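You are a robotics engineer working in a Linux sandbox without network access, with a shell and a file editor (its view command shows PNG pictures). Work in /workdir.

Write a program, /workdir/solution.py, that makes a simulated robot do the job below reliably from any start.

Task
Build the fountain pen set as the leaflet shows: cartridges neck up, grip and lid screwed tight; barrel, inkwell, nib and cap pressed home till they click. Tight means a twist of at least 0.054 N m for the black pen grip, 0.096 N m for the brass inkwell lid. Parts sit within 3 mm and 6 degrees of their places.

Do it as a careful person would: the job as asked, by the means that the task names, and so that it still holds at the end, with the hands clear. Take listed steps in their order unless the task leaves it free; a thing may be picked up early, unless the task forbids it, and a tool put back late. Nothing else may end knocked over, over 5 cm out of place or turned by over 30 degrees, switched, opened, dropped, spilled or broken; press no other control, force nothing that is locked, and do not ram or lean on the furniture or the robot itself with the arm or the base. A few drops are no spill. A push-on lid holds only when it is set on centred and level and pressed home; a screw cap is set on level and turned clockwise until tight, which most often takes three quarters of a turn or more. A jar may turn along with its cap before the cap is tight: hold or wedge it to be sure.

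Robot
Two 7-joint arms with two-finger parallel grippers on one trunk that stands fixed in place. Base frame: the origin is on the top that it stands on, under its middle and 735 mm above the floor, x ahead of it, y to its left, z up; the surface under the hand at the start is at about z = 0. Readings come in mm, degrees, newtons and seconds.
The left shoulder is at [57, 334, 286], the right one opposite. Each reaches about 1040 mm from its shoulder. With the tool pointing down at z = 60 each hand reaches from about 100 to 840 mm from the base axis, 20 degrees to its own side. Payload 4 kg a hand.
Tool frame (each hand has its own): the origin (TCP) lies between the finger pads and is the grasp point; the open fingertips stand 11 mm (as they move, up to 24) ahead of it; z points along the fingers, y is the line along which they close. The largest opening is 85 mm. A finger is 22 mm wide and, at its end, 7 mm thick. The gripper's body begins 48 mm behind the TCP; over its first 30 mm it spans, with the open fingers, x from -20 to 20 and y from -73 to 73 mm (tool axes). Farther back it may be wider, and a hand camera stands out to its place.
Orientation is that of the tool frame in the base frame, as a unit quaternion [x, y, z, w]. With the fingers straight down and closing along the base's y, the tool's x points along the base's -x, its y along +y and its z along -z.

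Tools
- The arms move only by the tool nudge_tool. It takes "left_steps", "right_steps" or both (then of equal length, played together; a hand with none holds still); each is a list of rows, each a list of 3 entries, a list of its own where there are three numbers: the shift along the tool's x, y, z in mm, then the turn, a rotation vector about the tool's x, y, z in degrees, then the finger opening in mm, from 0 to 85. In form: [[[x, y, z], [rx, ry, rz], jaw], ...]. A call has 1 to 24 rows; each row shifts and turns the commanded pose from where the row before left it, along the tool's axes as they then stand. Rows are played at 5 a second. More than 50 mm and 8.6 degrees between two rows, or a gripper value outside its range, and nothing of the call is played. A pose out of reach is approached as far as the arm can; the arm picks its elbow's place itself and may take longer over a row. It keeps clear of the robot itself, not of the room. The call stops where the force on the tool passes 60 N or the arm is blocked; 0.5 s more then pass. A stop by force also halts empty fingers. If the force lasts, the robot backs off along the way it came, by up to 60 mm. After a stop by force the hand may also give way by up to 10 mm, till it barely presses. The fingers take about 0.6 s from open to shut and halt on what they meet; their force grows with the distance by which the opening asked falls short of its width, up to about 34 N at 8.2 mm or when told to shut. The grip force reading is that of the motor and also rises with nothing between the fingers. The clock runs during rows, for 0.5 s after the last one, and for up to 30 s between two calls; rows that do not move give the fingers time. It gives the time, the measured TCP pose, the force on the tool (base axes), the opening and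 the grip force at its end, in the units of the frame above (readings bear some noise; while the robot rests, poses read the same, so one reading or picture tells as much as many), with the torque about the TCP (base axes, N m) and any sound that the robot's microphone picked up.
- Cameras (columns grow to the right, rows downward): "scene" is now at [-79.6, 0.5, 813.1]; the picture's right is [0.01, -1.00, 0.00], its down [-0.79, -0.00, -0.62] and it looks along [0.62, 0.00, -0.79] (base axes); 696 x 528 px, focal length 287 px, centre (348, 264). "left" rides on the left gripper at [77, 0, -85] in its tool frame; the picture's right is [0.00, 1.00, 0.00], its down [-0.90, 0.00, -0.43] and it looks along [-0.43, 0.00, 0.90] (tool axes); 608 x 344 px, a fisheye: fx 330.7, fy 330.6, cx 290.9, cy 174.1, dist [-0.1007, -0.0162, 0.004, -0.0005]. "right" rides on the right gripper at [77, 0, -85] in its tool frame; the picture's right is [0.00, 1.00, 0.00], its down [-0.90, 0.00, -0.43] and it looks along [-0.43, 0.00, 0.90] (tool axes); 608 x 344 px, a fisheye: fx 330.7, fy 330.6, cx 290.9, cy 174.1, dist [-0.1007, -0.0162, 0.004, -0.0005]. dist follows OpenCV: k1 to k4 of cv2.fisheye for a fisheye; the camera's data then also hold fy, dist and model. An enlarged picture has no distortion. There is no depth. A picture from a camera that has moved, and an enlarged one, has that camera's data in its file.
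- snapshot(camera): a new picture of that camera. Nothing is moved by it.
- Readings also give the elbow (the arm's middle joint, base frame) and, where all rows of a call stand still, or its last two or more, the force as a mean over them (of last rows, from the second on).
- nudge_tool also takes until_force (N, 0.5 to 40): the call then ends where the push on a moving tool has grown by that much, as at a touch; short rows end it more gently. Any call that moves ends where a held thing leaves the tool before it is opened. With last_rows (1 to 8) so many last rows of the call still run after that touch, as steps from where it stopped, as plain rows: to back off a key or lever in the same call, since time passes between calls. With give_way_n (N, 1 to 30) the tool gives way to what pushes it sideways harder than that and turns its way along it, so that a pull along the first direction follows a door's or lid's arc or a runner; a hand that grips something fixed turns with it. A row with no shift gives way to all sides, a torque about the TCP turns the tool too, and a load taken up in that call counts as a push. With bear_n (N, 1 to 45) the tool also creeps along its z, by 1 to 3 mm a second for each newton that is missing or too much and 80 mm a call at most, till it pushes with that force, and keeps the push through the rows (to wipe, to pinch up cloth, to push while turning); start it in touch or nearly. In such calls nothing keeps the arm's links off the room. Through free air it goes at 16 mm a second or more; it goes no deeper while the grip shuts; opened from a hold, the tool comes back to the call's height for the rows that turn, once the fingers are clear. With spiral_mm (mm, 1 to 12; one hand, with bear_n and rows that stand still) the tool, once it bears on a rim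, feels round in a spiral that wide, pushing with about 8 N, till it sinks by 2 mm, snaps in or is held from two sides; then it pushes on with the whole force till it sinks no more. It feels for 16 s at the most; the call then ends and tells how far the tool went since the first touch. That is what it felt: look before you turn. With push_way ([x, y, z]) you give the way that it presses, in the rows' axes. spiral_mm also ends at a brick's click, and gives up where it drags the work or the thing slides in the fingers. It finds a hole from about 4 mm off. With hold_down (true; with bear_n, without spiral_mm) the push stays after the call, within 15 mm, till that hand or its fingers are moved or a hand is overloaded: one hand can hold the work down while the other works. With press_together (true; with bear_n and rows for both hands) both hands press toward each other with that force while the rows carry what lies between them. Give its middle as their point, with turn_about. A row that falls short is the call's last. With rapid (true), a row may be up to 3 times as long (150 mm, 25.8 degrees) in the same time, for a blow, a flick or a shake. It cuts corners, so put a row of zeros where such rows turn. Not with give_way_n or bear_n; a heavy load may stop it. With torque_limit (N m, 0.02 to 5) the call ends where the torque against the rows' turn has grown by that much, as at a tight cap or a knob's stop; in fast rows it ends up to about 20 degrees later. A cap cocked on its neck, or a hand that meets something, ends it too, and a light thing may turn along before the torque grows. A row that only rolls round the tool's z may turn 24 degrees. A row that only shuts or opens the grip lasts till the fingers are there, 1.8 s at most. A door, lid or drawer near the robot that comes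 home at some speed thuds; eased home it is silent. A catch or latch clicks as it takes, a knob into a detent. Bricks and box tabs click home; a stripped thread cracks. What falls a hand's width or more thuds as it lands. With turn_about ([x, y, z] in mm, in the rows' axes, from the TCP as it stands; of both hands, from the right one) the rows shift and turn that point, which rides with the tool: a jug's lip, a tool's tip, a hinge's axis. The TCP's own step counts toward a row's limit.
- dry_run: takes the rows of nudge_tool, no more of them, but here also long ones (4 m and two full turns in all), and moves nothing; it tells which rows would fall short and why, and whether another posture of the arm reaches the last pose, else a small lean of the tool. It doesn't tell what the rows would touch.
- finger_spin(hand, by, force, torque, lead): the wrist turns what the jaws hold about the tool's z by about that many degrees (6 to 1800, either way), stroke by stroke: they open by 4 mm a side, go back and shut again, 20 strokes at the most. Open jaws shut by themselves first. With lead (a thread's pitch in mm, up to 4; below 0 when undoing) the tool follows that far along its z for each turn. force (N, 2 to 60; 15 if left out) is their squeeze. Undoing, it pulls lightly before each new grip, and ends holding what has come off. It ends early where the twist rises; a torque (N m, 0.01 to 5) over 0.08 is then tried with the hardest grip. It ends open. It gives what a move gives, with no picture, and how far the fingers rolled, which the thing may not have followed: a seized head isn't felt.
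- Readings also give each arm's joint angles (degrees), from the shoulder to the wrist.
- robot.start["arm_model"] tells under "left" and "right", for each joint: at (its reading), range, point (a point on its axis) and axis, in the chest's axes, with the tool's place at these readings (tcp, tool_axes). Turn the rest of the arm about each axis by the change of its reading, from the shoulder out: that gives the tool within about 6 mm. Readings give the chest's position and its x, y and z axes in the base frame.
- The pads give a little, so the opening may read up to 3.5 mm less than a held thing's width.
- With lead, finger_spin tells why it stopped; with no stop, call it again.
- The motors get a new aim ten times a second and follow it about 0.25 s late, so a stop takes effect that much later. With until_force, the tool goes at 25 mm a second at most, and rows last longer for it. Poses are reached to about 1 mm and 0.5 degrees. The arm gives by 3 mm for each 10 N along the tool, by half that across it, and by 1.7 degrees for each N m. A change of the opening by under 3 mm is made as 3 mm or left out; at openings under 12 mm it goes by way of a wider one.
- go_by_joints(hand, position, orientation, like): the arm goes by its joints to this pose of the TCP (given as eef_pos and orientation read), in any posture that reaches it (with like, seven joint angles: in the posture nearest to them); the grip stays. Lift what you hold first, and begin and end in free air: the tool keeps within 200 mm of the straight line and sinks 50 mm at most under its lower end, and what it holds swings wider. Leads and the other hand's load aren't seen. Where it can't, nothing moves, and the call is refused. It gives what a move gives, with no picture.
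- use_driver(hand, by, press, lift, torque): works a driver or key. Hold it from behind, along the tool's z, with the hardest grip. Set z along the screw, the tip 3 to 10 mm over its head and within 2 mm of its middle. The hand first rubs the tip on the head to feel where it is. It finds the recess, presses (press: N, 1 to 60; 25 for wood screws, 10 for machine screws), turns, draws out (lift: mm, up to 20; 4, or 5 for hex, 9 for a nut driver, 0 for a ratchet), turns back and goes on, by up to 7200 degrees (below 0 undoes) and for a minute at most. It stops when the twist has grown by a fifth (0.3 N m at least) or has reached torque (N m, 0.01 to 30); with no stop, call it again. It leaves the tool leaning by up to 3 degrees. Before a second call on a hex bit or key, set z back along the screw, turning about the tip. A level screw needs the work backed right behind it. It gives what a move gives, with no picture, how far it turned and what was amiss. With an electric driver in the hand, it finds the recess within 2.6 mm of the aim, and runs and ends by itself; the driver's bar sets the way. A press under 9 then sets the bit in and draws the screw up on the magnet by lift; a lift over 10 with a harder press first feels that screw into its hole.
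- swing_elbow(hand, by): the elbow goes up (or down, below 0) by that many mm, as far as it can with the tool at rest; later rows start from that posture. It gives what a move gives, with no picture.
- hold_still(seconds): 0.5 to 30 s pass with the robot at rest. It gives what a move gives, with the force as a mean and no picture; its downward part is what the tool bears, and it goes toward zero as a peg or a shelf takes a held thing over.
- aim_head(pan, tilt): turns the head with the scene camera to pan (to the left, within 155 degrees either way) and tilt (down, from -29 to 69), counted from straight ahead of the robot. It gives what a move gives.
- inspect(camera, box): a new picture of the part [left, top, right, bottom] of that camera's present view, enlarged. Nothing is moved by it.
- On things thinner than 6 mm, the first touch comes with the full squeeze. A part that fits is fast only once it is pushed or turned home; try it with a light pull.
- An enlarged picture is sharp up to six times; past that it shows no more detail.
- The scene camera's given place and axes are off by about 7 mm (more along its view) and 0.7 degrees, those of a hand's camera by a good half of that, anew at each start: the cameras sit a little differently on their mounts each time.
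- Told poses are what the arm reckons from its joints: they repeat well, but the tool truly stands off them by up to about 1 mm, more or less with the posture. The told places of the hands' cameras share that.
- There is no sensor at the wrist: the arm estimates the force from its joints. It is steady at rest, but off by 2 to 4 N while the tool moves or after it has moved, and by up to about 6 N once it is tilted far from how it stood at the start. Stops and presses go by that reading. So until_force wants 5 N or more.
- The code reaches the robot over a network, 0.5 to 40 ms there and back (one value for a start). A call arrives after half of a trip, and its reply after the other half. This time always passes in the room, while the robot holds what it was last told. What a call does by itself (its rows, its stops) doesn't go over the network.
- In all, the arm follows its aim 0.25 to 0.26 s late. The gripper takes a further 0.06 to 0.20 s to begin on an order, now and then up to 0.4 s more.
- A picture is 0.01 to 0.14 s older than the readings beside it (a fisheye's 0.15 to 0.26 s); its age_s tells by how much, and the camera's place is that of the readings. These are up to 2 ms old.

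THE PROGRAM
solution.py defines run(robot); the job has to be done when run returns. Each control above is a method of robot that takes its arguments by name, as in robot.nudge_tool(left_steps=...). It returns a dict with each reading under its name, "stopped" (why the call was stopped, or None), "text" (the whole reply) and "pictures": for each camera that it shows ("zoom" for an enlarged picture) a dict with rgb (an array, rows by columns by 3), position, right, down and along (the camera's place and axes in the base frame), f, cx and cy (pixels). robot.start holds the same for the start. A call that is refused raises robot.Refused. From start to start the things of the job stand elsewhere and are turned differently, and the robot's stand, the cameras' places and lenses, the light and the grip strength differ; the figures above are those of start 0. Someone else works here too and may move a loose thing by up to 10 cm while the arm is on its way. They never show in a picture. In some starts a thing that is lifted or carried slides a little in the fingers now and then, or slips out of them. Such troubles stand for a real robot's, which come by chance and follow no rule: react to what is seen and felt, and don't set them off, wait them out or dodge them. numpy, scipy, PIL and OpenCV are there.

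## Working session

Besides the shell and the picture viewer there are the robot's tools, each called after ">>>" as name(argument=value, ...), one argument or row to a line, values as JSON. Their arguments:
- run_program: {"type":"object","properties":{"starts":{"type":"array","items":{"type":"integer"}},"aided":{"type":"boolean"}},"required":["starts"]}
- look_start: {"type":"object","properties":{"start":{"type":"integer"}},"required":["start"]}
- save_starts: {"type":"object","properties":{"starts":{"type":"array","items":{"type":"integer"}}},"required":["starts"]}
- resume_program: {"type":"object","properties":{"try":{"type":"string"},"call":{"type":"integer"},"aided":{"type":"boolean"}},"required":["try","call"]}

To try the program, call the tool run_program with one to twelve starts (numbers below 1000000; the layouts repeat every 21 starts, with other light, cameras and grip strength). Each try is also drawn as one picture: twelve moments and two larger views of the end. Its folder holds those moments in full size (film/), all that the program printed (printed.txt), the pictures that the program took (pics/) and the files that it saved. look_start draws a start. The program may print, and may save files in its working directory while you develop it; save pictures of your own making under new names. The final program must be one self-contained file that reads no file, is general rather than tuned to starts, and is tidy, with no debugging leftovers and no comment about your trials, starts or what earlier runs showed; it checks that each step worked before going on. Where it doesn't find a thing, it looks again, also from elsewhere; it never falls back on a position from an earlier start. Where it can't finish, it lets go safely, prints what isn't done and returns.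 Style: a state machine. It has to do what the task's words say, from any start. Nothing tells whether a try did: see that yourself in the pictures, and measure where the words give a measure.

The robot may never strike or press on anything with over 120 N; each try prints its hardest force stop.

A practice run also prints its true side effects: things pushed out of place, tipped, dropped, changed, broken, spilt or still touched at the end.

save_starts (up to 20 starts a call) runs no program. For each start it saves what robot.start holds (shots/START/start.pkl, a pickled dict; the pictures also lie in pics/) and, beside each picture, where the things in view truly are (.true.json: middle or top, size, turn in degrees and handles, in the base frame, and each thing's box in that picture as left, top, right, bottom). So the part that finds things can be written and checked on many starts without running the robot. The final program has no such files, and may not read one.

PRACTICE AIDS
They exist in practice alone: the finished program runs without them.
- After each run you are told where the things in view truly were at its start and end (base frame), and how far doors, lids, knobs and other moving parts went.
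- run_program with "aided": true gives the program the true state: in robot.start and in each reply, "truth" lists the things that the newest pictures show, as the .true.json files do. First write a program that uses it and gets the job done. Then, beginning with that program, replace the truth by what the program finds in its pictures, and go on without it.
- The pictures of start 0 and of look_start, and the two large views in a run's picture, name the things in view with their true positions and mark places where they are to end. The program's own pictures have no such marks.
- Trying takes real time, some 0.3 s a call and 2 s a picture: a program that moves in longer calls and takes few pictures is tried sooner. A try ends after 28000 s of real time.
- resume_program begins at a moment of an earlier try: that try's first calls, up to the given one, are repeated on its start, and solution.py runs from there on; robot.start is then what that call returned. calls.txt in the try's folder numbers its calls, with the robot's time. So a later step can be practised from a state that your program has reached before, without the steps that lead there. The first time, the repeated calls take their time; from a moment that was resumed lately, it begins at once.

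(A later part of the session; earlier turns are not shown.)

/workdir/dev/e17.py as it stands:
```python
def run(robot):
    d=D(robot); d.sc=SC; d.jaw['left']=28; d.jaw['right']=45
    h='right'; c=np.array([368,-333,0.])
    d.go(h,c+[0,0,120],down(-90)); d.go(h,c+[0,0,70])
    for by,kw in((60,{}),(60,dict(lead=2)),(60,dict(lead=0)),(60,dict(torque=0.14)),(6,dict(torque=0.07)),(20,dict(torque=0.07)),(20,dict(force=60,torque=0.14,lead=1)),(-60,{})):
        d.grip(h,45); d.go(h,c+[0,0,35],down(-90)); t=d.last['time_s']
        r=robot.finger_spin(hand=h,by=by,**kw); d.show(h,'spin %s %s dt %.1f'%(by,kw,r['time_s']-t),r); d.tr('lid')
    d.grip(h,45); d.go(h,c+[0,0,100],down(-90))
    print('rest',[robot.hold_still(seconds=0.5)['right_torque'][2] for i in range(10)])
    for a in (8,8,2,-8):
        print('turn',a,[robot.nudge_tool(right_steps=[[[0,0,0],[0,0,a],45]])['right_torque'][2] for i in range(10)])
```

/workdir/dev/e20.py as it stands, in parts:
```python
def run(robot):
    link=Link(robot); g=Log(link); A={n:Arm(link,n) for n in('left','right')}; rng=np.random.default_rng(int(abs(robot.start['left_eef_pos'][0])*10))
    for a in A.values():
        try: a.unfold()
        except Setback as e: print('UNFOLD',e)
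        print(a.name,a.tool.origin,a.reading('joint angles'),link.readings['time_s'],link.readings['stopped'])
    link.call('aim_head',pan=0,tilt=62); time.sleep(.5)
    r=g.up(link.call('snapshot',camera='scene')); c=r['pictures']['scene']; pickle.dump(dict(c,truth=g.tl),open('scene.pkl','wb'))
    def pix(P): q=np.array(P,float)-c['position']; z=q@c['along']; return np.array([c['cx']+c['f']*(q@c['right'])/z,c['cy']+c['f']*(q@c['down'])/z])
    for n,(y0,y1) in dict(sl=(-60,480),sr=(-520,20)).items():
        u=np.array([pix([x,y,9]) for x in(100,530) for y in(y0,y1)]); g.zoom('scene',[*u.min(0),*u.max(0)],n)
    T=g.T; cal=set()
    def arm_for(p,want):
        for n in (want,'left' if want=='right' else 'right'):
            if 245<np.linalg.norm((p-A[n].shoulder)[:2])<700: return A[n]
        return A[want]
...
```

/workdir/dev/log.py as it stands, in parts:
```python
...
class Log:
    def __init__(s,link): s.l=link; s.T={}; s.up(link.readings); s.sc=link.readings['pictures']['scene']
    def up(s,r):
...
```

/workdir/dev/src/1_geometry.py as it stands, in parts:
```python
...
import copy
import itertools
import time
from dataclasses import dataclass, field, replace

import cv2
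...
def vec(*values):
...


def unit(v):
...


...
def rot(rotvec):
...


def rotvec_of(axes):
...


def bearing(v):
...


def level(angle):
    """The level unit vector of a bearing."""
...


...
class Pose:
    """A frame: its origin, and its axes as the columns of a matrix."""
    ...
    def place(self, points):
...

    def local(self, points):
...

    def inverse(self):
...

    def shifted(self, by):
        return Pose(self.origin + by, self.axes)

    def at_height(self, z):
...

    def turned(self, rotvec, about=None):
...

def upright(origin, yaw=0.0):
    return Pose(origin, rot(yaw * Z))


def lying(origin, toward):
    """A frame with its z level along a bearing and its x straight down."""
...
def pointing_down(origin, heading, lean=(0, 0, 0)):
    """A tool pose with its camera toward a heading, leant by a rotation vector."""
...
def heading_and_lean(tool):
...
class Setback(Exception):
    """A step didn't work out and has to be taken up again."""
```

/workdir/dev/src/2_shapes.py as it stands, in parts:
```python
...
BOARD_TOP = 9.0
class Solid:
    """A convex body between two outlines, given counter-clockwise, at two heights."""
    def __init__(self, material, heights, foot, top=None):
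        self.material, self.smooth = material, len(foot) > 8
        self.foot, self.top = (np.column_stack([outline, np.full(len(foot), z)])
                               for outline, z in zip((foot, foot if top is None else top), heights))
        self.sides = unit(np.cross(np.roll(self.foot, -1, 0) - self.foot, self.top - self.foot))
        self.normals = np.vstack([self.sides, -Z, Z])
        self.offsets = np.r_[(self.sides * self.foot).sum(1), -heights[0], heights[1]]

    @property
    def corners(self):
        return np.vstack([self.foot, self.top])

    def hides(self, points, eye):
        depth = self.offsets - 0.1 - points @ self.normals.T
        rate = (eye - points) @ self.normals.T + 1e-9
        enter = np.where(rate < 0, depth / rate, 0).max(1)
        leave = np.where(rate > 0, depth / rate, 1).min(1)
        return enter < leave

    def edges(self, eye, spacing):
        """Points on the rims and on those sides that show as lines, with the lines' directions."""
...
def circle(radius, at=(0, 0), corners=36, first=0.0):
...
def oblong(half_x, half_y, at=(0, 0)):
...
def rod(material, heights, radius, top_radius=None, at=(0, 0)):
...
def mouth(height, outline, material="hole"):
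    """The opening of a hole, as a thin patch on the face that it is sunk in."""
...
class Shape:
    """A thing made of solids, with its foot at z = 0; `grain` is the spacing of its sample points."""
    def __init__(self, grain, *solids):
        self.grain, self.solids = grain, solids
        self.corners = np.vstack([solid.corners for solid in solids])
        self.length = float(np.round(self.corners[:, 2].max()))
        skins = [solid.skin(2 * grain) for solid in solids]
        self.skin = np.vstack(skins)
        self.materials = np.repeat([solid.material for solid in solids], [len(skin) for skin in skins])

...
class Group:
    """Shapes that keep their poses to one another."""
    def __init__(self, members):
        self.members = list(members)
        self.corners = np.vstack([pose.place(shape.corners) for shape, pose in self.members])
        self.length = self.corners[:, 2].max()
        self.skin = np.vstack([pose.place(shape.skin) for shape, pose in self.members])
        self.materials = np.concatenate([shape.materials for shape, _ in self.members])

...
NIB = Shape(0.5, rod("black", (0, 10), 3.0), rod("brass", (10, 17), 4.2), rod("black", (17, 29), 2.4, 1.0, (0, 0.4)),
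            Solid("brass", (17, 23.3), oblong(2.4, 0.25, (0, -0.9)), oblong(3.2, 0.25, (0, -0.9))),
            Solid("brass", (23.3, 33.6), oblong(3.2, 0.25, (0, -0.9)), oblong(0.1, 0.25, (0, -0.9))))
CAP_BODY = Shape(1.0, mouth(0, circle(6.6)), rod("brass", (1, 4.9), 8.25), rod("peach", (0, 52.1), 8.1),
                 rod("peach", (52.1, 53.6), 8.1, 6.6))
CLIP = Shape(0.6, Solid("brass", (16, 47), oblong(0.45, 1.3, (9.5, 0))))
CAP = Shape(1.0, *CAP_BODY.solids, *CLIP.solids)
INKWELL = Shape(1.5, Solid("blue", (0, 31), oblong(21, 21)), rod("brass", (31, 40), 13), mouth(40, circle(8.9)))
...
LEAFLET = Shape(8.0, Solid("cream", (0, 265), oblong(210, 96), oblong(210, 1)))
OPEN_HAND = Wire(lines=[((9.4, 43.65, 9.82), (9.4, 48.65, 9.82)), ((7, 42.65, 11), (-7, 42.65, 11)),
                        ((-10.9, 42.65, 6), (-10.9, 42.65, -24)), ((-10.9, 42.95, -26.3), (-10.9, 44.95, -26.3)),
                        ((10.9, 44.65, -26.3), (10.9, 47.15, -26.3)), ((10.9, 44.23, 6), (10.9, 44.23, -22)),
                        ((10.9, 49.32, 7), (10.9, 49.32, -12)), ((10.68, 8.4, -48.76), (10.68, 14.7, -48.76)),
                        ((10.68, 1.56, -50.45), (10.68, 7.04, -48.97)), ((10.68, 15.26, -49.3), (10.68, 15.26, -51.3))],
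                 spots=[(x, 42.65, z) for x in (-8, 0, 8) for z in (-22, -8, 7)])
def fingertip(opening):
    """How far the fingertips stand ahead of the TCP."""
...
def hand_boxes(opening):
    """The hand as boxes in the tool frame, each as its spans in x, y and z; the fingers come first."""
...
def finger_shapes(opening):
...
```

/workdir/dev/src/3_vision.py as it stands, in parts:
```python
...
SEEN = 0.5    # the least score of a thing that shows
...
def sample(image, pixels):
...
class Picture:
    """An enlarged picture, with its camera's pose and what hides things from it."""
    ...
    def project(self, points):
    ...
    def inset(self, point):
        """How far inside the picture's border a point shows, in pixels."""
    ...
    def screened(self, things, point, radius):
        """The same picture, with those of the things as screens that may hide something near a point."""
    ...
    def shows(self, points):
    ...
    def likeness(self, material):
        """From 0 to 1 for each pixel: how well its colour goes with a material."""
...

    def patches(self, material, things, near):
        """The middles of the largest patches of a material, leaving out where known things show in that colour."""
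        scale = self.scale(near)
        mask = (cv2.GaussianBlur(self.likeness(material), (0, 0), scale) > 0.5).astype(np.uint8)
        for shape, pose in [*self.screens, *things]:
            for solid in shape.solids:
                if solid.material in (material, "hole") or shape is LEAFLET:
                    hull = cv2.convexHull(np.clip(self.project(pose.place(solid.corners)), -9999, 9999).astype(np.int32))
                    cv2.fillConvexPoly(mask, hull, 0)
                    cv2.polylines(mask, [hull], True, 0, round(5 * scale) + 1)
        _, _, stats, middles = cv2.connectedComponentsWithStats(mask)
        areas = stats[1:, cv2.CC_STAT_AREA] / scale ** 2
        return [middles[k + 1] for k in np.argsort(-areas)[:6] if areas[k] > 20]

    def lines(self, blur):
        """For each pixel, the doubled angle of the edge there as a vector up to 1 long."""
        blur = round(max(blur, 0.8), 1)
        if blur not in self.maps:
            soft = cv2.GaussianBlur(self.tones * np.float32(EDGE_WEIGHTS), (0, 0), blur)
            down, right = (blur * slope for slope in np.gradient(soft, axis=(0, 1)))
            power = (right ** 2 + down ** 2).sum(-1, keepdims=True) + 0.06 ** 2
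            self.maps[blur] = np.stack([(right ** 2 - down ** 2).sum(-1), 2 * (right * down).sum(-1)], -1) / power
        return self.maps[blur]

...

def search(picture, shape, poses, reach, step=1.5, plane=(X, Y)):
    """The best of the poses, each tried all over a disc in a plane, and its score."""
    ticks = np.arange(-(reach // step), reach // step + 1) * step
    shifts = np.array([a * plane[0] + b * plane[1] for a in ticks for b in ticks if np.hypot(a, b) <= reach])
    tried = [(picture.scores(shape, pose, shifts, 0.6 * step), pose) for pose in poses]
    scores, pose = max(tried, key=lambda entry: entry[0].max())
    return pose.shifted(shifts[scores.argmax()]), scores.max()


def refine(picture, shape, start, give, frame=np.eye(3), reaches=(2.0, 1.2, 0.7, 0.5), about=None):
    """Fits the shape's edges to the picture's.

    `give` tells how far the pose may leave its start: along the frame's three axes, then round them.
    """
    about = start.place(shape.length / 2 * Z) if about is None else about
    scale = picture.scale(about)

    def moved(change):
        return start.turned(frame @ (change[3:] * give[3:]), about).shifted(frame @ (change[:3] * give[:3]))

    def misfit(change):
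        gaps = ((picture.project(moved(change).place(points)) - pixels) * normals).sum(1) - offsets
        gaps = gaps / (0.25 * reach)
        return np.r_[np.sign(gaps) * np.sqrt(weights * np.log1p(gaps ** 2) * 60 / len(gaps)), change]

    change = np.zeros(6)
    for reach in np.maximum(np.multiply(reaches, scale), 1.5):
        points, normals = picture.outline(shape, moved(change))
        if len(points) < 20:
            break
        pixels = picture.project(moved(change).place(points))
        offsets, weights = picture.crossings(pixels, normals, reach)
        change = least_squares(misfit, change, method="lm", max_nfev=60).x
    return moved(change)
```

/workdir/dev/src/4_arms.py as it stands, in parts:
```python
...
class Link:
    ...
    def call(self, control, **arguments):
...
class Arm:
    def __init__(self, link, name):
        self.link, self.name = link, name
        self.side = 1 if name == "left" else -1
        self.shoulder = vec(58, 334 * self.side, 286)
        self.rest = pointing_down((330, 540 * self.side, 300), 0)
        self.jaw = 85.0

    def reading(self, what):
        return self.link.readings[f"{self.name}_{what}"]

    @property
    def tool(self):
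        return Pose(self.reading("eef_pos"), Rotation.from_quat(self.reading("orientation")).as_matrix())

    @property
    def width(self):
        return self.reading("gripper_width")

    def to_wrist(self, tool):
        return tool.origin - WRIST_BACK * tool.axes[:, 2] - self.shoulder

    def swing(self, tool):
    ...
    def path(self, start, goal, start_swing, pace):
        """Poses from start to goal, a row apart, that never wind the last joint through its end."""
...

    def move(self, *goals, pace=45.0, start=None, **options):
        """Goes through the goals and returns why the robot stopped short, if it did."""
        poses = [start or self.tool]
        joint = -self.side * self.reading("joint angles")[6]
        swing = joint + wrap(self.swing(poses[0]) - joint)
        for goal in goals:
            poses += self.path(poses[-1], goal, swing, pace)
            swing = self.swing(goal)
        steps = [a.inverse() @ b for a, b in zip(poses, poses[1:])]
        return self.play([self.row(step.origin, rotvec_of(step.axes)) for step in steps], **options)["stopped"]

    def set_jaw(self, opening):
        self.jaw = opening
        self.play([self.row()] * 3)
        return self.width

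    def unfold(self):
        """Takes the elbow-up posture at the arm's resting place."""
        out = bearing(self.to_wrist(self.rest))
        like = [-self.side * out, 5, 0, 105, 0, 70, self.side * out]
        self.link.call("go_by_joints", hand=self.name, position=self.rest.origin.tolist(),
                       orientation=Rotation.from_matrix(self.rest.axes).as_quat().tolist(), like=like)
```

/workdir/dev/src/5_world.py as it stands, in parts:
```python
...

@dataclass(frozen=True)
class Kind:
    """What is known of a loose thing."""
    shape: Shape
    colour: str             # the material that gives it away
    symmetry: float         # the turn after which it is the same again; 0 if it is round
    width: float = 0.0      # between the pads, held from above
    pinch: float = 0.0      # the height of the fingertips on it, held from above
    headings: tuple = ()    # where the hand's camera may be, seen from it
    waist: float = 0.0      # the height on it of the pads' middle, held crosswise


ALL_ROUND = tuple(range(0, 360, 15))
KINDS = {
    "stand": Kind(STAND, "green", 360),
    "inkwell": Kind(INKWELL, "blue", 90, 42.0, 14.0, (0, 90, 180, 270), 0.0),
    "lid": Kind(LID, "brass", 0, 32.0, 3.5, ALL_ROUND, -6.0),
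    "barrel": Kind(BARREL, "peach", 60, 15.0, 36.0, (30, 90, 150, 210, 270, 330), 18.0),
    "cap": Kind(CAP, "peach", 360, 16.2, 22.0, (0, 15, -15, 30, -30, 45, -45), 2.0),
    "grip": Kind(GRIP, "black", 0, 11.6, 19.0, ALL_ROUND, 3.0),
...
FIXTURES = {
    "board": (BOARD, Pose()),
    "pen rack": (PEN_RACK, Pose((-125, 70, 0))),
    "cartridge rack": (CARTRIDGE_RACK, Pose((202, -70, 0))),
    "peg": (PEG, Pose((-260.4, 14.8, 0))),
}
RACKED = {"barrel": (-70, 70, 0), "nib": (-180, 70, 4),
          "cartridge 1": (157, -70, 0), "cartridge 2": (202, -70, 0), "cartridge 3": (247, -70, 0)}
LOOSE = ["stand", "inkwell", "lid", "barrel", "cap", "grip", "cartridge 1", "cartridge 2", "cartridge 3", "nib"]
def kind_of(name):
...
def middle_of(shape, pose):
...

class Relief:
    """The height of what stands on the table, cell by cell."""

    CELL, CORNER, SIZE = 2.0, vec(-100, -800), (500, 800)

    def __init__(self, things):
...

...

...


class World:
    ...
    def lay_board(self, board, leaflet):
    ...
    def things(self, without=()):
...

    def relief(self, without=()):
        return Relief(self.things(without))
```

View /tmp/a.png

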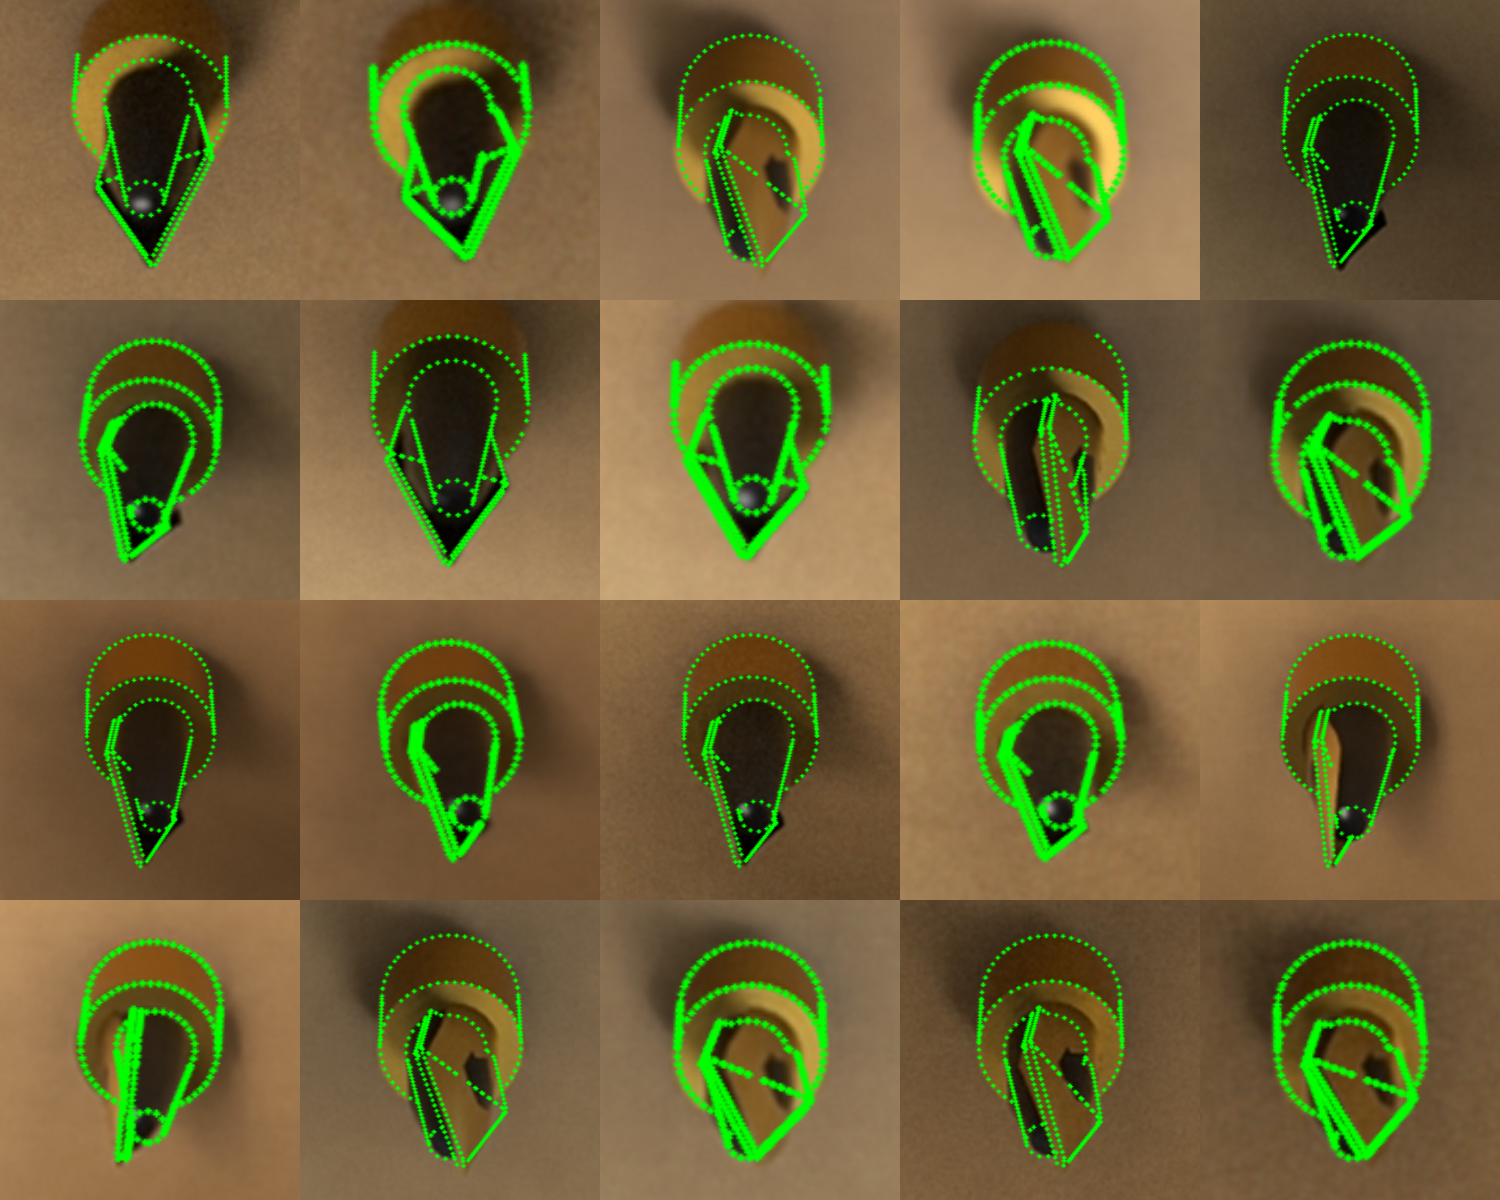

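```bash
cd /workdir/dev; ls ../runs/024_start1 ../runs/024_start1/pics | head -50; head -5 ../runs/024_start1/calls.txt | cut -c1-200; df -h /workdir | tail -1; du -sh ../runs; python3 - <<'E'
def sub(f,a,b):
    s=open(f).read(); assert s.count(a)==1,(f,a,s.count(a)); open(f,'w').write(s.replace(a,b))
sub('src/2_shapes.py','''CAP_BODY = Shape(1.0, mouth(0, circle(6.6)), rod("brass", (1, 4.9), 8.25), rod("peach", (0, 52.1), 8.1),
                 rod("peach", (52.1, 53.6), 8.1, 6.6))
CLIP = Shape(0.6, Solid("brass", (16, 47), oblong(0.45, 1.3, (9.5, 0))))
CAP = Shape(1.0, *CAP_BODY.solids, *CLIP.solids)''','''CAP = Shape(1.0, mouth(0, circle(6.6)), rod("brass", (1, 4.9), 8.25), rod("peach", (0, 52.1), 8.1),
            rod("peach", (52.1, 53.6), 8.1, 6.6))
CLIP = Shape(0.6, Solid("brass", (14.5, 48), oblong(0.45, 1.3, (9.5, 0))))''')
s=open('src/3_vision.py').read()
a=s.index('def search('); b=s.index('def refine(')
s=s[:a]+'''def line(reach, step, direction):
    return np.arange(-(reach // step), reach // step + 1)[:, None] * step * direction


def disc(reach, step, plane=(X, Y)):
    shifts = (line(reach, step, plane[0])[:, None] + line(reach, step, plane[1])).reshape(-1, 3)
    return shifts[np.linalg.norm(shifts, axis=1) <= reach]


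def search(picture, shape, poses, shifts):
    """The best of the poses, each tried at all the shifts, and its score."""
    blur = 0.6 * np.linalg.norm(np.diff(shifts, axis=0), axis=1).min()
    tried = [(picture.scores(shape, pose, shifts, blur), pose) for pose in poses]
    scores, pose = max(tried, key=lambda entry: entry[0].max())
    return pose.shifted(shifts[scores.argmax()]), scores.max()


'''+s[b:]
a=s.index('    def patches('); b=s.index('    def lines(')
s=s[:a]+'''    def patches(self, material, things, near):
        """The area and middle pixel of each patch of a material where no known thing shows in that colour."""
        scale = self.scale(near)
        mask = (cv2.GaussianBlur(self.likeness(material), (0, 0), scale) > 0.5).astype(np.uint8)
        for shape, pose in [*self.screens, *things]:
            for solid in shape.solids:
                if solid.material in (material, "hole") or shape is LEAFLET:
                    hull = cv2.convexHull(np.clip(self.project(pose.place(solid.corners)), -9999, 9999).astype(np.int32))
                    cv2.fillConvexPoly(mask, hull, 0)
                    cv2.polylines(mask, [hull], True, 0, round(5 * scale) + 1)
        _, _, stats, middles = cv2.connectedComponentsWithStats(mask)
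        return [(area, middle) for area, middle in zip(stats[1:, cv2.CC_STAT_AREA] / scale ** 2, middles[1:]) if area > 15]

    def tone_at(self, points):
        return np.median(sample(self.tones, self.project(points[self.shows(points)])), 0)

'''+s[b:]
open('src/3_vision.py','w').write(s)
sub('src/1_geometry.py','''def upright(origin''','''def apart(a, b):
    """The distance and the angle between two poses."""
    return np.linalg.norm(a.origin - b.origin), np.linalg.norm(rotvec_of(a.axes.T @ b.axes))


def near(a, b, distance, angle):
    return bool(np.all(np.less(apart(a, b), (distance, angle))))


def upright(origin''')
sub('src/1_geometry.py','import itertools\nimport time\nfrom dataclasses import dataclass, field, replace\n','import enum\nimport functools\nimport itertools\nfrom dataclasses import dataclass, replace\n')
sub('src/1_geometry.py','''    def shifted(self, by):''','''    def spun(self, angle):
        """The same frame, turned about its own z."""
        return Pose(self.origin, self.axes @ rot(angle * Z))

    def shifted(self, by):''')
sub('src/5_world.py','''    "cap": Kind(CAP, "peach", 360, 16.2, 22.0, (0, 15, -15, 30, -30, 45, -45), 2.0),''','''    "cap": Kind(CAP, "peach", 360, 16.2, 22.0, (0, 15, -15, 30, -30, 45, -45), 1.0),''')
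sub('src/5_world.py','''    def relief(self, without=()):''','''    def racked(self, name):
        return name in RACKED and name in self.loose and near(self.loose[name], self.board @ Pose(RACKED[name]), 5, 20)

    def relief(self, without=()):''')
sub('src/5_world.py','''class Relief:''','''@dataclass
class Hold:
    """A part in a hand, with its pose in the tool's frame."""
    arm: Arm
    name: str
    part: Pose

    @property
    def slant(self):
        """The angle between the part's axis and the hand's: 0 if its top is toward the hand."""
        return 180 - self.part.tilt


class Relief:''')
E
cat > src/6_eyes.py <<'E'
# -------------------------------------------------------------------- eyes

MOUNT = Pose((76.9, -0.1, -84.45), rot(-25.5 * Y) @ np.column_stack([Y, -X, Z]))
SCENERY = Group(FIXTURES.values())
SURE = 0.6  # a score that needs no second look


@dataclass
class Fit:
    pose: Pose
    score: float


def best_fit(fits):
    return max(fits, key=lambda fit: fit.score, default=Fit(Pose(), 0.0))


def camera_of(shot):
    axes = np.column_stack([shot["right"], shot["down"], shot["along"]])
    return Pose(shot["position"], Rotation.from_matrix(axes).as_matrix())


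def grid(xs, ys, zs):
    return vec(*itertools.product(xs, ys, zs))


def around(point, radius):
    return point + radius * unit(grid((-1, 0, 1), (-1, 0, 1), (-1, 0, 1)) + 1e-9)


def resting_poses(name, floor, picture, pixel):
    """Lists of poses on a floor with the thing's middle at a pixel: standing, lying and upside down."""
    kind = kind_of(name)
    turns = np.arange(0, kind.symmetry, 12) if name in ("stand", "inkwell", "barrel") else [0]
    standing = [rot(turn * Z) for turn in turns]
    level_axes = [lying((0, 0, 0), toward).axes for toward in range(0, 360, 12)]
    attitudes = [standing] if name == "stand" else [standing, level_axes, [axes @ rot(180 * X) for axes in standing]]

    def resting(axes):
        middle = axes @ (kind.shape.length / 2 * Z)
        height = floor - (kind.shape.corners @ axes.T)[:, 2].min() + middle[2]
        return Pose(picture.lift(pixel, height) - middle, axes)

    return [[resting(axes) for axes in attitude] for attitude in attitudes]


def with_roll_seen(picture, name, pose):
    """The pose of the cap or the nib, turned about its axis to where the clip or the blade shows."""
    if name == "cap":
        picture = picture.screened([(CAP, pose)], pose.origin, 100)
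    mark = CLIP if name == "cap" else NIB
    fit = best_fit(Fit(pose.spun(turn), picture.scores(mark, pose.spun(turn), blur=0.3)[0]) for turn in range(0, 360, 4))
    if fit.score < SEEN:
        return pose.spun(bearing(-pose.local(picture.camera.origin)))
    return refine(picture, mark, fit.pose, vec(0, 0, 0, 0, 0, 5), pose.axes, reaches=(0.5, 0.4))


class Eyes:
    """Takes pictures, finds things in them and keeps the world up to date."""

    def __init__(self, link, world):
        self.link, self.world = link, world
        self.lenses = link.readings["pictures"]
        self.mounts = {"left": MOUNT, "right": MOUNT}
        self.tones = dict.fromkeys(self.lenses, (0, 0, 0))
        self.head = Pose()

    def zoom(self, name, camera, points):
        """An enlarged shot of the part of a camera's view that takes in the points."""
        lens, seen = self.lenses[name], camera.local(points)
        off = np.linalg.norm(seen[:, :2], axis=1, keepdims=True) + 1e-9
        angles = np.arctan2(off, seen[:, 2:])
        pixels = (lens["cx"], lens["cy"]) + lens["f"] * seen[:, :2] / off * (np.tan(angles) if name == "scene" else angles)
        box = np.clip([pixels.min(0), pixels.max(0)], 0, lens["rgb"].shape[1::-1])
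        return self.link.call("inspect", camera=name, box=[int(side) for side in box.ravel()])["pictures"]["zoom"]

    def from_head(self, points):
        return Picture(self.zoom("scene", self.head, points), self.head, self.tones["scene"])

    def from_hand(self, arm, points):
        """A picture from a hand's camera; its data also give the best reading of the tool's pose."""
        self.link.call("hold_still", seconds=0.5)
        shot = self.zoom(arm.name, arm.tool @ MOUNT, points)
        arm.note(camera_of(shot) @ MOUNT.inverse())
        return Picture(shot, arm.tool @ self.mounts[arm.name], self.tones[arm.name], [(finger_shapes(arm.width), arm.tool)])

    def find_board(self):
        """Finds the board and the leaflet behind it with the head's camera."""
        self.link.call("aim_head", pan=0, tilt=62)
        self.link.call("hold_still", seconds=0.5)
        shot = self.link.call("snapshot", camera="scene")["pictures"]["scene"]
        self.head = camera_of(shot)
        ahead = vec(320, 0, BOARD_TOP)
        self.tones["scene"] = Picture(shot, self.head).tone_at(ahead + disc(90, 10))
        whole = Picture(shot, self.head, self.tones["scene"])
        board, _ = search(whole, SCENERY, [upright(ahead, yaw) for yaw in range(0, 360, 3)], disc(200, 10))
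        picture = self.from_head(board.place(grid((-420, 420), (-190, 190), (0,))))
        board, _ = search(picture, SCENERY, [board.spun(turn) for turn in (0, -1, 1, -2, 2)], disc(16, 2))
        seen = refine(picture, SCENERY, board, vec(10, 10, 10, 1, 1, 1), reaches=(8, 5, 3, 2))
        if picture.scores(SCENERY, seen, blur=1.5)[0] < SEEN:
            raise Setback("the board is not in sight")
        behind = board.at_height(0) @ Pose((0, 300, 0))
        leaflet, _ = search(whole, LEAFLET, [behind.spun(turn) for turn in range(-12, 13, 3)], disc(120, 5))
        self.world.lay_board(seen, leaflet)
        self.move_board(upright(seen.origin, seen.yaw).at_height(BOARD_TOP))

    def move_board(self, board):
        """Takes over a better pose of the board, and corrects the head camera's pose to agree with it."""
        change = board @ self.world.board.inverse()
        leaflet = change @ self.world.fixed["leaflet"][1]
        self.head = change @ self.head
        self.world.lay_board(board, upright(leaflet.origin, leaflet.yaw).at_height(0))

    def calibrate(self, arm, rack):
        """With the open hand over a rack: finds how the hand's camera sits and sees, and returns the rack's middle."""
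        shape, pose = self.world.fixed[rack]
        self.tones[arm.name] = (0, 0, 0)
        picture = self.from_hand(arm, around(pose.origin, 120))
        self.tones[arm.name] = picture.tone_at(pose.origin + disc(100, 5))
        picture.tones -= np.float32(self.tones[arm.name])

        fingers = Picture(self.zoom(arm.name, MOUNT, grid((-25, 25), (-55, 55), (-55, 25))), MOUNT, self.tones[arm.name])
        right, down, along = MOUNT.axes.T
        hand, score = search(fingers, OPEN_HAND, map(Pose, line(16, 1, along)), disc(11, 0.75, (right, down)))
        self.mounts[arm.name] = refine(fingers, OPEN_HAND, hand, vec(3, 3, 3, 0.6, 0.6, 0.6)).inverse() @ MOUNT
        picture.camera = arm.tool @ self.mounts[arm.name]

        picture = picture.screened([(kind_of(name).shape, part) for name, part in self.world.loose.items()], pose.origin, 120)
        pose, _ = search(picture, shape, [pose.spun(turn) for turn in (0, -2, 2)], disc(36, 2))
        pose = refine(picture, shape, pose, AT_REST, reaches=(3, 2, 1.2, 0.8))
        if min(score, picture.scores(shape, pose)[0]) < SEEN:
            raise Setback(f"the {arm.name} hand's camera doesn't see its fingers over the {rack}")
        return pose.origin

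    def survey(self, without=()):
        """Confirms the loose things where they were, and searches for the others."""
        board = self.world.board
        pictures = [self.from_head(board.place(grid((-30 * side, 520 * side), (-220, 230), (0,)))) for side in (-1, 1)]
        names = [name for name in LOOSE if name not in self.world.built and name not in without]
        for name in [name for name in names if name in self.world.loose and not self.world.racked(name)]:
            fit = self.match(name, pictures, [self.world.loose[name]], 4)
            if fit.score < SEEN or not near(fit.pose, self.world.loose[name], 3, 10):
                self.keep(name, self.second_look(name, fit))
        for name in [name for name in names if name not in self.world.loose]:
            self.keep(name, best_fit(self.second_look(name, fit) for fit in self.find(name, pictures)))

    def keep(self, name, fit):
        self.world.loose[name] = fit.pose
        if fit.score < SEEN:
            del self.world.loose[name]

    def second_look(self, name, fit):
        if fit.score >= SURE:
            return fit
        shape = self.world.shape(name)
        picture = self.from_head(around(middle_of(shape, fit.pose), shape.span / 2 + 60))
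        return self.match(name, [picture], [fit.pose], 4)

    def match(self, name, pictures, poses, reach):
        """The best fit of a resting thing near one of the poses, in the picture that shows most of it."""
        shape = self.world.shape(name)
        middle = middle_of(shape, poses[0])
        picture = max(pictures, key=lambda picture: picture.inset(middle))
        picture = picture.screened(self.world.things([name]), middle, shape.span / 2 + reach)
        pose, _ = search(picture, shape, poses, disc(reach, max(1.0, reach / 8)))
        give, frame = AT_REST, np.eye(3)
        if 30 < pose.tilt < 150:
            give, frame = AT_REST + vec(0, 0, 0, 0, 3, 0), rot(bearing(pose.axes[:, 2]) * Z)
        elif kind_of(name).symmetry in (0, 360) and name != "stand":
            give = AT_REST * (1, 1, 1, 1, 1, 0)
        if give[5]:
            pose, _ = search(picture, shape, [pose.turned(turn * Z, middle_of(shape, pose)) for turn in (0, -3, 3, -6, 6)],
                             disc(3, 1))
        pose = refine(picture, shape, pose, give, frame)
        return Fit(pose, picture.scores(shape, pose)[0])

    def find(self, name, pictures):
        """The likeliest fits of a thing, tried in all its ways of resting on the unexplained patches of its colour."""
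        kind, relief, board = kind_of(name), self.world.relief(), self.world.board
        patches = [(abs(np.log(area / kind.area)), pixel, picture) for picture in pictures
                   for area, pixel in picture.patches(kind.colour, self.world.things(), board.origin)
                   if np.all(np.abs(board.local(picture.lift(pixel, BOARD_TOP))[:2]) < (530, 270))]
        fits = []
        for _, pixel, picture in sorted(patches, key=lambda patch: patch[0])[:7]:
            floors = {round(float(relief.under(picture.lift(pixel, z)))) for z in (0, 15, 35)}
            for floor in [BOARD_TOP] if name == "stand" else [floor for floor in floors if floor < 35]:
                for poses in resting_poses(name, floor, picture, pixel):
                    fit = self.match(name, pictures, poses, 27 if name == "stand" else 12)
                    skin = fit.pose.place(kind.shape.skin)
                    buried = np.mean(skin[:, 2] < relief.under(skin) - 2)
                    if buried < 0.03:
                        fits.append(Fit(fit.pose, fit.score - 0.04 * (fit.pose.tilt > 150)))
            if best_fit(fits).score >= SURE:
                return [best_fit(fits)]
        return sorted(fits, key=lambda fit: -fit.score)[:3]

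    def sight(self, arm, name):
        """Looks closely at a loose thing from the hand that is over it."""
        shape, pose = self.world.shape(name), self.world.loose[name]
        picture = self.from_hand(arm, around(middle_of(shape, pose), shape.span / 2 + 22))
        fit = self.match(name, [picture], [pose], 12)
        if not self.world.racked(name):
            flipped = self.match(name, [picture], [pose @ Pose(shape.length * Z, rot(180 * X))], 12)
            fit = flipped if flipped.score > fit.score + 0.03 else fit
            if name in ("cap", "nib"):
                fit.pose = with_roll_seen(picture, name, fit.pose)
        self.keep(name, fit)
        if name not in self.world.loose:
            raise Setback(f"the {name} is no longer where it was")

    def in_hand(self, picture, hold, doubt=0.7):
        """Corrects the pose of a held part, which may have slid or swung between the pads; returns it in the base frame."""
        shape, tool = kind_of(hold.name).shape, hold.arm.tool
        pose, pads = tool @ hold.part, tool.place(12 * Z)
        swung = [pose.turned(turn * tool.axes[:, 1], pads) for turn in (0, -4, 4, -8, 8, -14, 14, -20, 20)]
        slides = line(15, 1, tool.axes[:, 2]) if hold.slant < 45 else disc(10, 1, tool.axes.T[::2])
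        found, _ = search(picture, shape, swung, slides)
        pose = pose if near(found, pose, 2.5, 5) else found
        spin = 3 * (0 < kind_of(hold.name).symmetry < 360)
        pose = refine(picture, shape, pose, vec(doubt, doubt, 0.4, 0.5, 1.5, spin), tool.axes, about=pads)
        if picture.scores(shape, pose)[0] >= SEEN:
            hold.part = tool.inverse() @ (with_roll_seen(picture, "cap", pose) if hold.name == "cap" else pose)
        return tool @ hold.part

    def host(self, picture, step):
        """Fits the stand, then the parts that the step's part goes on; returns the stand's frame as these have it."""
        self.keep("stand", self.match("stand", [picture], [self.world.stand], 10))
        if "stand" not in self.world.loose:
            raise Setback("the stand is no longer where it was")
        stand = self.world.stand
        under = [name for name, pose in self.world.built.items()
                 if name != step.part and np.allclose(pose.origin[:2], step.spot)][-2:]
        if not under:
            return stand
        column = Group((kind_of(name).shape, self.world.built[name]) for name in under)
        top = stand.place((*step.spot, column.length))
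        picture = picture.screened(self.world.things(under), top, 80)
        pose, _ = search(picture, column, [stand], disc(4, 0.75))
        return refine(picture, column, pose, vec(2, 2, 0.1, 1, 1, 2), reaches=(1.2, 0.7, 0.5), about=top)

    def seated(self, arm, step):
        """Looks at a part that was let go on the stand; returns its pose, or None if it isn't there."""
        shape, believed = kind_of(step.part).shape, self.world.built[step.part]
        middle = middle_of(shape, self.world.stand @ believed)
        picture = self.from_hand(arm, np.vstack([around(middle, shape.span / 2 + 10), around(middle - 30 * Z, 50)]))
        host = self.host(picture, step)
        picture = picture.screened(self.world.things([step.part]), middle, shape.span)
        pose, _ = search(picture, shape, [host @ believed], line(8, 0.5, host.axes[:, 2]))
        pose = refine(picture, shape, pose, vec(0.2, 0.2, 2, 1, 1, 0), about=pose.origin)
        if picture.scores(shape, pose)[0] < SEEN:
            return None
        self.world.built[step.part] = believed.at_height(host.local(pose.origin)[2])
        return pose
E
python3 - <<'E'
def sub(f,a,b):
    s=open(f).read(); assert s.count(a)==1,(f,a,s.count(a)); open(f,'w').write(s.replace(a,b))
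sub('/workdir/dev/src/6_eyes.py','SURE = 0.6  # a score that needs no second look\n','SURE = 0.6  # a score that needs no second look\nAT_REST = vec(5, 5, 0.5, 0.2, 0.2, 5)  # how far a fit may move a thing that rests on something\n')
sub('/workdir/dev/src/2_shapes.py','''        self.length = float(np.round(self.corners[:, 2].max()))
''','''        self.length = float(np.round(self.corners[:, 2].max()))
        self.span = np.ptp(self.corners, axis=0).max()
''')
sub('/workdir/dev/src/2_shapes.py','''        self.length = self.corners[:, 2].max()
''','''        self.length, self.span = self.corners[:, 2].max(), np.ptp(self.corners, axis=0).max()
''')
sub('/workdir/dev/src/5_world.py','''held crosswise

''','''held crosswise

    @property
    def area(self):
        """About how large it shows."""
        return 0.7 * np.sort(np.ptp(self.shape.corners, axis=0))[1:].prod()

''')
s=open('/workdir/dev/src/4_arms.py').read()
s=s.replace('''        self.jaw = 85.0

''','''        self.jaw = 85.0
        self.noted = None, None

''',1).replace('''    def tool(self):
        return Pose(self.reading("eef_pos"), Rotation.from_quat(self.reading("orientation")).as_matrix())
''','''    def tool(self):
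        readings, pose = self.noted
        if readings is self.link.readings:
            return pose
        return Pose(self.reading("eef_pos"), Rotation.from_quat(self.reading("orientation")).as_matrix())

    def note(self, tool):
        """Takes a finer reading of the tool's pose, which holds till the next readings come."""
        self.noted = self.link.readings, tool
''').replace('''    def to_wrist(self''','''    @property
    def upthrust(self):
        return self.reading("force")[2]

    def to_wrist(self''').replace('pace=45.0, start=None, **options','pace=35.0, **options').replace('[start or self.tool]','[self.tool]').replace('''    def set_jaw(self''','''    def shift(self, by, pace=15.0, **options):
        return self.move(self.tool.shifted(by), pace=pace, **options)

    def set_jaw(self''')
open('/workdir/dev/src/4_arms.py','w').write(s)
E
cat > src/7_plans.py <<'E'
# ------------------------------------------------------------------- plans

REACH = (255.0, 720.0)  # of the wrist, from the shoulder
MAX_SWING = 145.0
LEANS = (0, 8, -8, 15, -15)
HEADROOM = 16.0
MEETING = vec(350, 0, 0)  # the hands pass things over above this spot


@dataclass(frozen=True)
class Step:
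    """A step of the leaflet. Heights are those of the part's foot, in the stand's frame."""
    part: str
    fastening: str   # "click", "push" or "screw"
    spot: tuple
    clear: float     # above this it is clear of what it goes on
    entered: float   # below this it has surely gone in
    let_go: float
    home: float
    turns: int = 0

    def seat(self, height, turn=0.0):
        return upright((*self.spot, height), turn)


STEPS = [
    Step("barrel", "click", (0, 0), 48, 44, 22, 22),
    Step("cartridge 1", "push", (0, 0), 92, 83, 59, 32),
    Step("grip", "screw", (0, 0), 105, 90.5, 88, 85, turns=3),
    Step("nib", "click", (0, 0), 120, 116, 110, 110),
    Step("cap", "click", (0, 0), 144, 112, 97, 97),
    Step("inkwell", "click", (-58, 0), 21, 18, 13, 13),
    Step("lid", "screw", (-58, 0), 53, 51, 49, 45, turns=2),
    Step("cartridge 2", "push", (58, 17.8), 42, 38, 21, 21),
    Step("cartridge 3", "push", (58, -17.8), 42, 38, 21, 21),
]


@dataclass
class Plan:
    """A pose for a hand, reached straight down from `rise` above it."""
    arm: Arm
    tool: Pose
    cost: float
    opening: float = 0.0
    rise: float = 0.0

    @property
    def hover(self):
        return self.tool.shifted(self.rise * Z)

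    def costlier(self, by):
        return replace(self, cost=self.cost + by)


def cheapest(plans):
    return min(plans, key=lambda plan: plan.cost)


def feasible(plan, purpose):
    if plan.cost == np.inf:
        raise Setback(f"no hand gets into place to {purpose}")
    return plan


@functools.lru_cache
def hand_points(*openings):
    """Points all over the hand, with the fingers at each of the openings."""
    boxes = [(box, 4.0 if k < 6 else 12.0) for opening in openings for k, box in enumerate(hand_boxes(opening))]
    return np.vstack([grid(*(np.linspace(low, high, int((high - low) / spacing) + 2) for low, high in box))
                      for box, spacing in dict.fromkeys(boxes)])


def crowding(relief, tool, *openings):
    """The cost of how near the hand comes to things."""
    points = hand_points(*openings)
    lift = np.where(points[:, 2] < -40, 3.0, 0.3)
    points = tool.place(points)
    for margin, cost in ((12, 0.0), (8, 0.4), (4, 1.2), (2, 4.0)):
        if np.all(points[:, 2] - lift > relief.under(points, margin)):
            return cost
    return np.inf


def hands_meet(one, its_opening, other, other_opening):
    points = one.local(other.place(hand_points(other_opening)))[:, None]
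    spans = vec(*hand_boxes(its_opening))
    margins = np.where(np.arange(len(spans)) < 6, 1.5, 10.0)[:, None]
    return ((points > spans[..., 0] - margins) & (points < spans[..., 1] + margins)).all(-1).any()


def strain(arm, tool):
    """The cost of how near a pose comes to the arm's limits."""
    reach, swing = np.linalg.norm(arm.to_wrist(tool)), abs(arm.swing(tool))
    if not REACH[0] <= reach <= REACH[1] or swing > MAX_SWING:
        return np.inf
    return (max(0.0, REACH[0] + 35 - reach, reach - REACH[1] + 60) / 45) ** 2 + (swing / 130) ** 4


def leant(tips, heading, lean, width):
    """The tool's pose with the fingertips' middle at a point, leant about the line along which they close."""
    tool = pointing_down(tips, heading)
    tool = tool.turned(lean * tool.axes[:, 1])
    return tool.shifted(-fingertip(width) * tool.axes[:, 2])


def droop(lean):
    """How far a leaning fingertip's lower corner is below its middle."""
    return 11 * abs(np.sin(np.radians(lean)))


def lean_cost(lean):
    return (lean / 11) ** 2


@functools.lru_cache
def from_above(pinch, width, headings, leans=LEANS):
    """Tool poses in an upright part's frame, each with its cost."""
    return [(leant((pinch + droop(lean)) * Z, heading, lean, width), lean_cost(lean))
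            for heading in headings for lean in leans]


def grasps_of(name):
    kind = kind_of(name)
    grasps = from_above(kind.pinch, kind.width, kind.headings)
    if name == "cap":
        return [(tool, cost + (heading_and_lean(tool)[0] / 50) ** 2) for tool, cost in grasps]
    return grasps


class Planner:
    """Chooses hands and their poses."""

    def __init__(self, world, arms):
        self.world, self.arms = world, arms
        self.failed = []  # poses that a hand didn't get to or on with

    def other(self, arm):
        return self.arms[arm is self.arms[0]]

    def rate(self, arm, tool, width, rise, relief, gaps=(8, 5, 3)):
        """A plan for a pose, with the fingers as far open beside a width as there is room for."""
        cost = strain(arm, tool) + strain(arm, tool.shifted(rise * Z))
        if cost == np.inf:
            return Plan(arm, tool, cost)
        distance, angle = apart(arm.tool.at_height(0), tool.at_height(0))
        cost += 0.4 * min(1.0, distance / 10) + 0.3 * min(1.0, angle / 15)
        cost += 2.0 * sum(other is arm and near(pose, tool, 40, 40) for other, pose in self.failed)
        return cheapest(Plan(arm, tool, cost + (gaps[0] - gap) / 5 + crowding(relief, tool, width, width + 2 * gap),
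                             width + 2 * gap, rise) for gap in gaps)

    def seating(self, step):
        """A function that plans, for an arm and the part's pose in its hand, where to put the part in."""
        kind, relief, known = kind_of(step.part), self.world.relief(), {}
        seats = [self.world.stand @ step.seat(step.let_go, turn) for turn in np.arange(0, 360, kind.symmetry or 15)]

        def plan(arm, part):
            plans = []
            for tool in (seat @ part.inverse() for seat in seats):
                key = arm, *np.round(tool.axes.ravel(), 2)
                if key not in known:
                    known[key] = self.rate(arm, tool, kind.width, step.clear + HEADROOM - step.let_go, relief, gaps=(4,))
                plans.append(known[key])
            return cheapest(plans)

        return plan

    def pick(self, step):
        """Where to grasp a loose part so that it can go on to its place."""
        kind, part = kind_of(step.part), self.world.loose[step.part]
        relief, seating = self.world.relief([step.part]), self.seating(step)
        top = part.place(kind.shape.corners)[:, 2].max()
        standing = part.tilt < 30
        grasps = [(part @ grasp, cost) for grasp, cost in grasps_of(step.part)] if standing else self.awkward(kind, part, relief)
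        plans = []
        for arm in self.arms:
            onward = 0.0 if standing else min(seating(self.other(arm), grasp.inverse()).cost + cost
                                              for grasp, cost in grasps_of(step.part))
            for tool, cost in grasps:
                rise = max(40.0, top + HEADROOM + fingertip(0) - tool.origin[2])
                plan = self.rate(arm, tool, kind.width, rise, relief).costlier(cost + onward)
                if standing and plan.cost < np.inf:
                    plan = plan.costlier(seating(arm, tool.inverse() @ part).cost)
                plans.append(plan)
        return feasible(cheapest(plans), f"pick up the {step.part}")

    @staticmethod
    def awkward(kind, part, relief):
        """Grasps of a part that lies or is upside down; they leave its top free for the other hand."""
        axis = part.axes[:, 2]
        if part.tilt > 150:
            tips = part.place((kind.waist + 11) * Z)
            return [(leant(tips, bearing(part.spun(heading).axes[:, 0]), lean, kind.width), lean_cost(lean))
                    for heading in kind.headings for lean in LEANS]
        waist = part.place(kind.waist * Z)
        floor = relief.under(waist + line(11, 2, level(bearing(axis))), 4).max()
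        grasps = []
        for heading, lean in itertools.product((bearing(axis), bearing(-axis)), LEANS):
            depth = min(8.0, waist[2] - floor - 1.2 - droop(lean))
            if depth > 0.5:
                tool = leant(waist, heading, lean, kind.width)
                grasps.append((tool.shifted(depth * tool.axes[:, 2]), lean_cost(lean)))
        return grasps

    def passing(self, hold, step, meeting=None):
        """The giving hand's pose, unless that is settled, and the plan for the hand that takes the part by its top."""
        kind, giver, taker = kind_of(hold.name), hold.arm, self.other(hold.arm)
        relief, seating = self.world.relief(), self.seating(step)
        toward = taker.side * Y
        lean = unit(np.cross(-Z, toward)) * np.clip(hold.slant / 2, 40, 90)
        heading = bearing(toward if hold.part.axes[0, 2] > 0 else -toward)
        options = []
        for offer in [meeting] if meeting else [pointing_down(MEETING + z * Z, heading, lean) for z in range(130, 280, 35)]:
            cost = strain(giver, offer) + crowding(relief, offer, kind.width + 16) + offer.origin[2] / 100
            for grasp, extra in grasps_of(hold.name):
                tool = offer @ hold.part @ grasp
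                plan = self.rate(taker, tool, kind.width, 0.0, relief, gaps=(8,)).costlier(cost + extra)
                if plan.cost < np.inf and not hands_meet(offer, kind.width + 16, tool, plan.opening):
                    options.append((offer, plan.costlier(seating(taker, grasp.inverse()).cost)))
        offer, plan = min(options, key=lambda option: option[1].cost, default=(None, Plan(taker, Pose(), np.inf)))
        return offer, feasible(plan, f"take over the {hold.name}")

    def at_part(self, name, pinch, width, headings=ALL_ROUND, leans=LEANS, gaps=(5,)):
        """Plans for the fingertips at a height on a built-in part, for both arms and all headings."""
        part, relief = self.world.stand @ self.world.built[name], self.world.relief([name, *self.world.above(name)])
        rise = self.world.top_over(name) - part.origin[2] - pinch + HEADROOM
        return [self.rate(arm, part @ tool, width, max(rise, 0.0), relief, gaps).costlier(cost)
                for arm in self.arms for tool, cost in from_above(pinch, width, headings, leans)]

    def strokes(self, step):
        """The plan for the middle of the screwing strokes, and how far they turn to each side of it."""
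        kind = kind_of(step.part)
        sunk = self.world.built[step.part].origin[2] - step.home
        plans = self.at_part(step.part, kind.pinch - sunk, kind.width, leans=(0,))
        options = []
        for ring in (plans[:len(ALL_ROUND)], plans[len(ALL_ROUND):]):
            for middle, half in itertools.product(range(len(ring)), range(1, 6)):
                worst = max(ring[(middle + k) % len(ring)].cost for k in range(-half, half + 1))
                options.append((replace(ring[middle], cost=worst + 6 / half), 15.0 * half))
        plan, half = min(options, key=lambda option: option[0].cost)
        return feasible(plan, f"screw the {step.part}"), half

    def route(self, arm, goal, hold):
        """Poses that lead up, across and down to a goal, no higher than it takes to clear everything."""
        relief, start, points = self.world.relief(), arm.tool, hand_points(round(arm.width), round(arm.jaw))
        if hold and hold.arm is arm:
            points = np.vstack([points, hold.part.place(kind_of(hold.name).shape.skin)])
        cruise = 0.0
        for pose in [start, *arm.path(start, goal, arm.swing(start), 12.0)]:
            placed, wrist = pose.place(points), arm.to_wrist(pose)
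            over_things = (relief.under(placed, 10) + HEADROOM - 4 - placed[:, 2]).max()
            over_shoulder = np.sqrt(max(0.0, REACH[0] ** 2 - wrist[:2] @ wrist[:2])) - abs(wrist[2])
            cruise = max(cruise, pose.origin[2] + max(over_things, over_shoulder if over_shoulder > 0 else -np.inf))
        up = [start.at_height(cruise)] if cruise > start.origin[2] + 1 else []
        over = [goal.at_height(cruise)] if cruise > goal.origin[2] + 1 else []
        return [*up, *over, goal]
E
python3 - <<'E'
def sub(f,a,b):
    s=open(f).read(); assert s.count(a)==1,(f,a,s.count(a)); open(f,'w').write(s.replace(a,b))
sub('/workdir/dev/src/5_world.py','''    def relief(self, without=()):''','''    def above(self, name):
        """The built-in parts that sit in or on a built-in part."""
        offsets = {other: pose.origin - self.built[name].origin for other, pose in self.built.items()}
        return [other for other, offset in offsets.items() if offset[2] > 0 and not offset[:2].any()]

    def top_over(self, name):
        return max(self.stand.origin[2] + self.built[part].origin[2] + kind_of(part).shape.length
                   for part in [name, *self.above(name)])

    def relief(self, without=()):''')
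E
```

```text
../runs/024_start1:
b0.pkl
b1.pkl
b2.pkl
b3.pkl
b4.pkl
b5.pkl
b_pre.pkl
barrel_far.pkl
barrel_near.pkl
cal_left.pkl
cal_right.pkl
calls.txt
cap_far.pkl
cap_near.pkl
cart_far.pkl
cart_near.pkl
film
film.png
grip_far.pkl
grip_near.pkl
inkwell_far.pkl
inkwell_near.pkl
lid_far.pkl
lid_near.pkl
nib_far.pkl
nib_near.pkl
pics
printed.txt
scene.pkl
sl.pkl
solution.py
sr.pkl
stand_far.pkl
stand_near.pkl

../runs/024_start1/pics:
000_left.json
000_left.png
000_right.json
000_right.png
000_scene.json
000_scene.png
006_scene.json
006_scene.png
007_zoom.json
007_zoom.png
008_zoom.json
008_zoom.png
011_zoom.json
1 6.5 s go_by_joints
2 12.3 s go_by_joints
3 13.4 s aim_head
4 13.9 s snapshot
5 14.0 s inspect
/dev/vda        252G  2.4G   79G   3% /
883M	../runs
```

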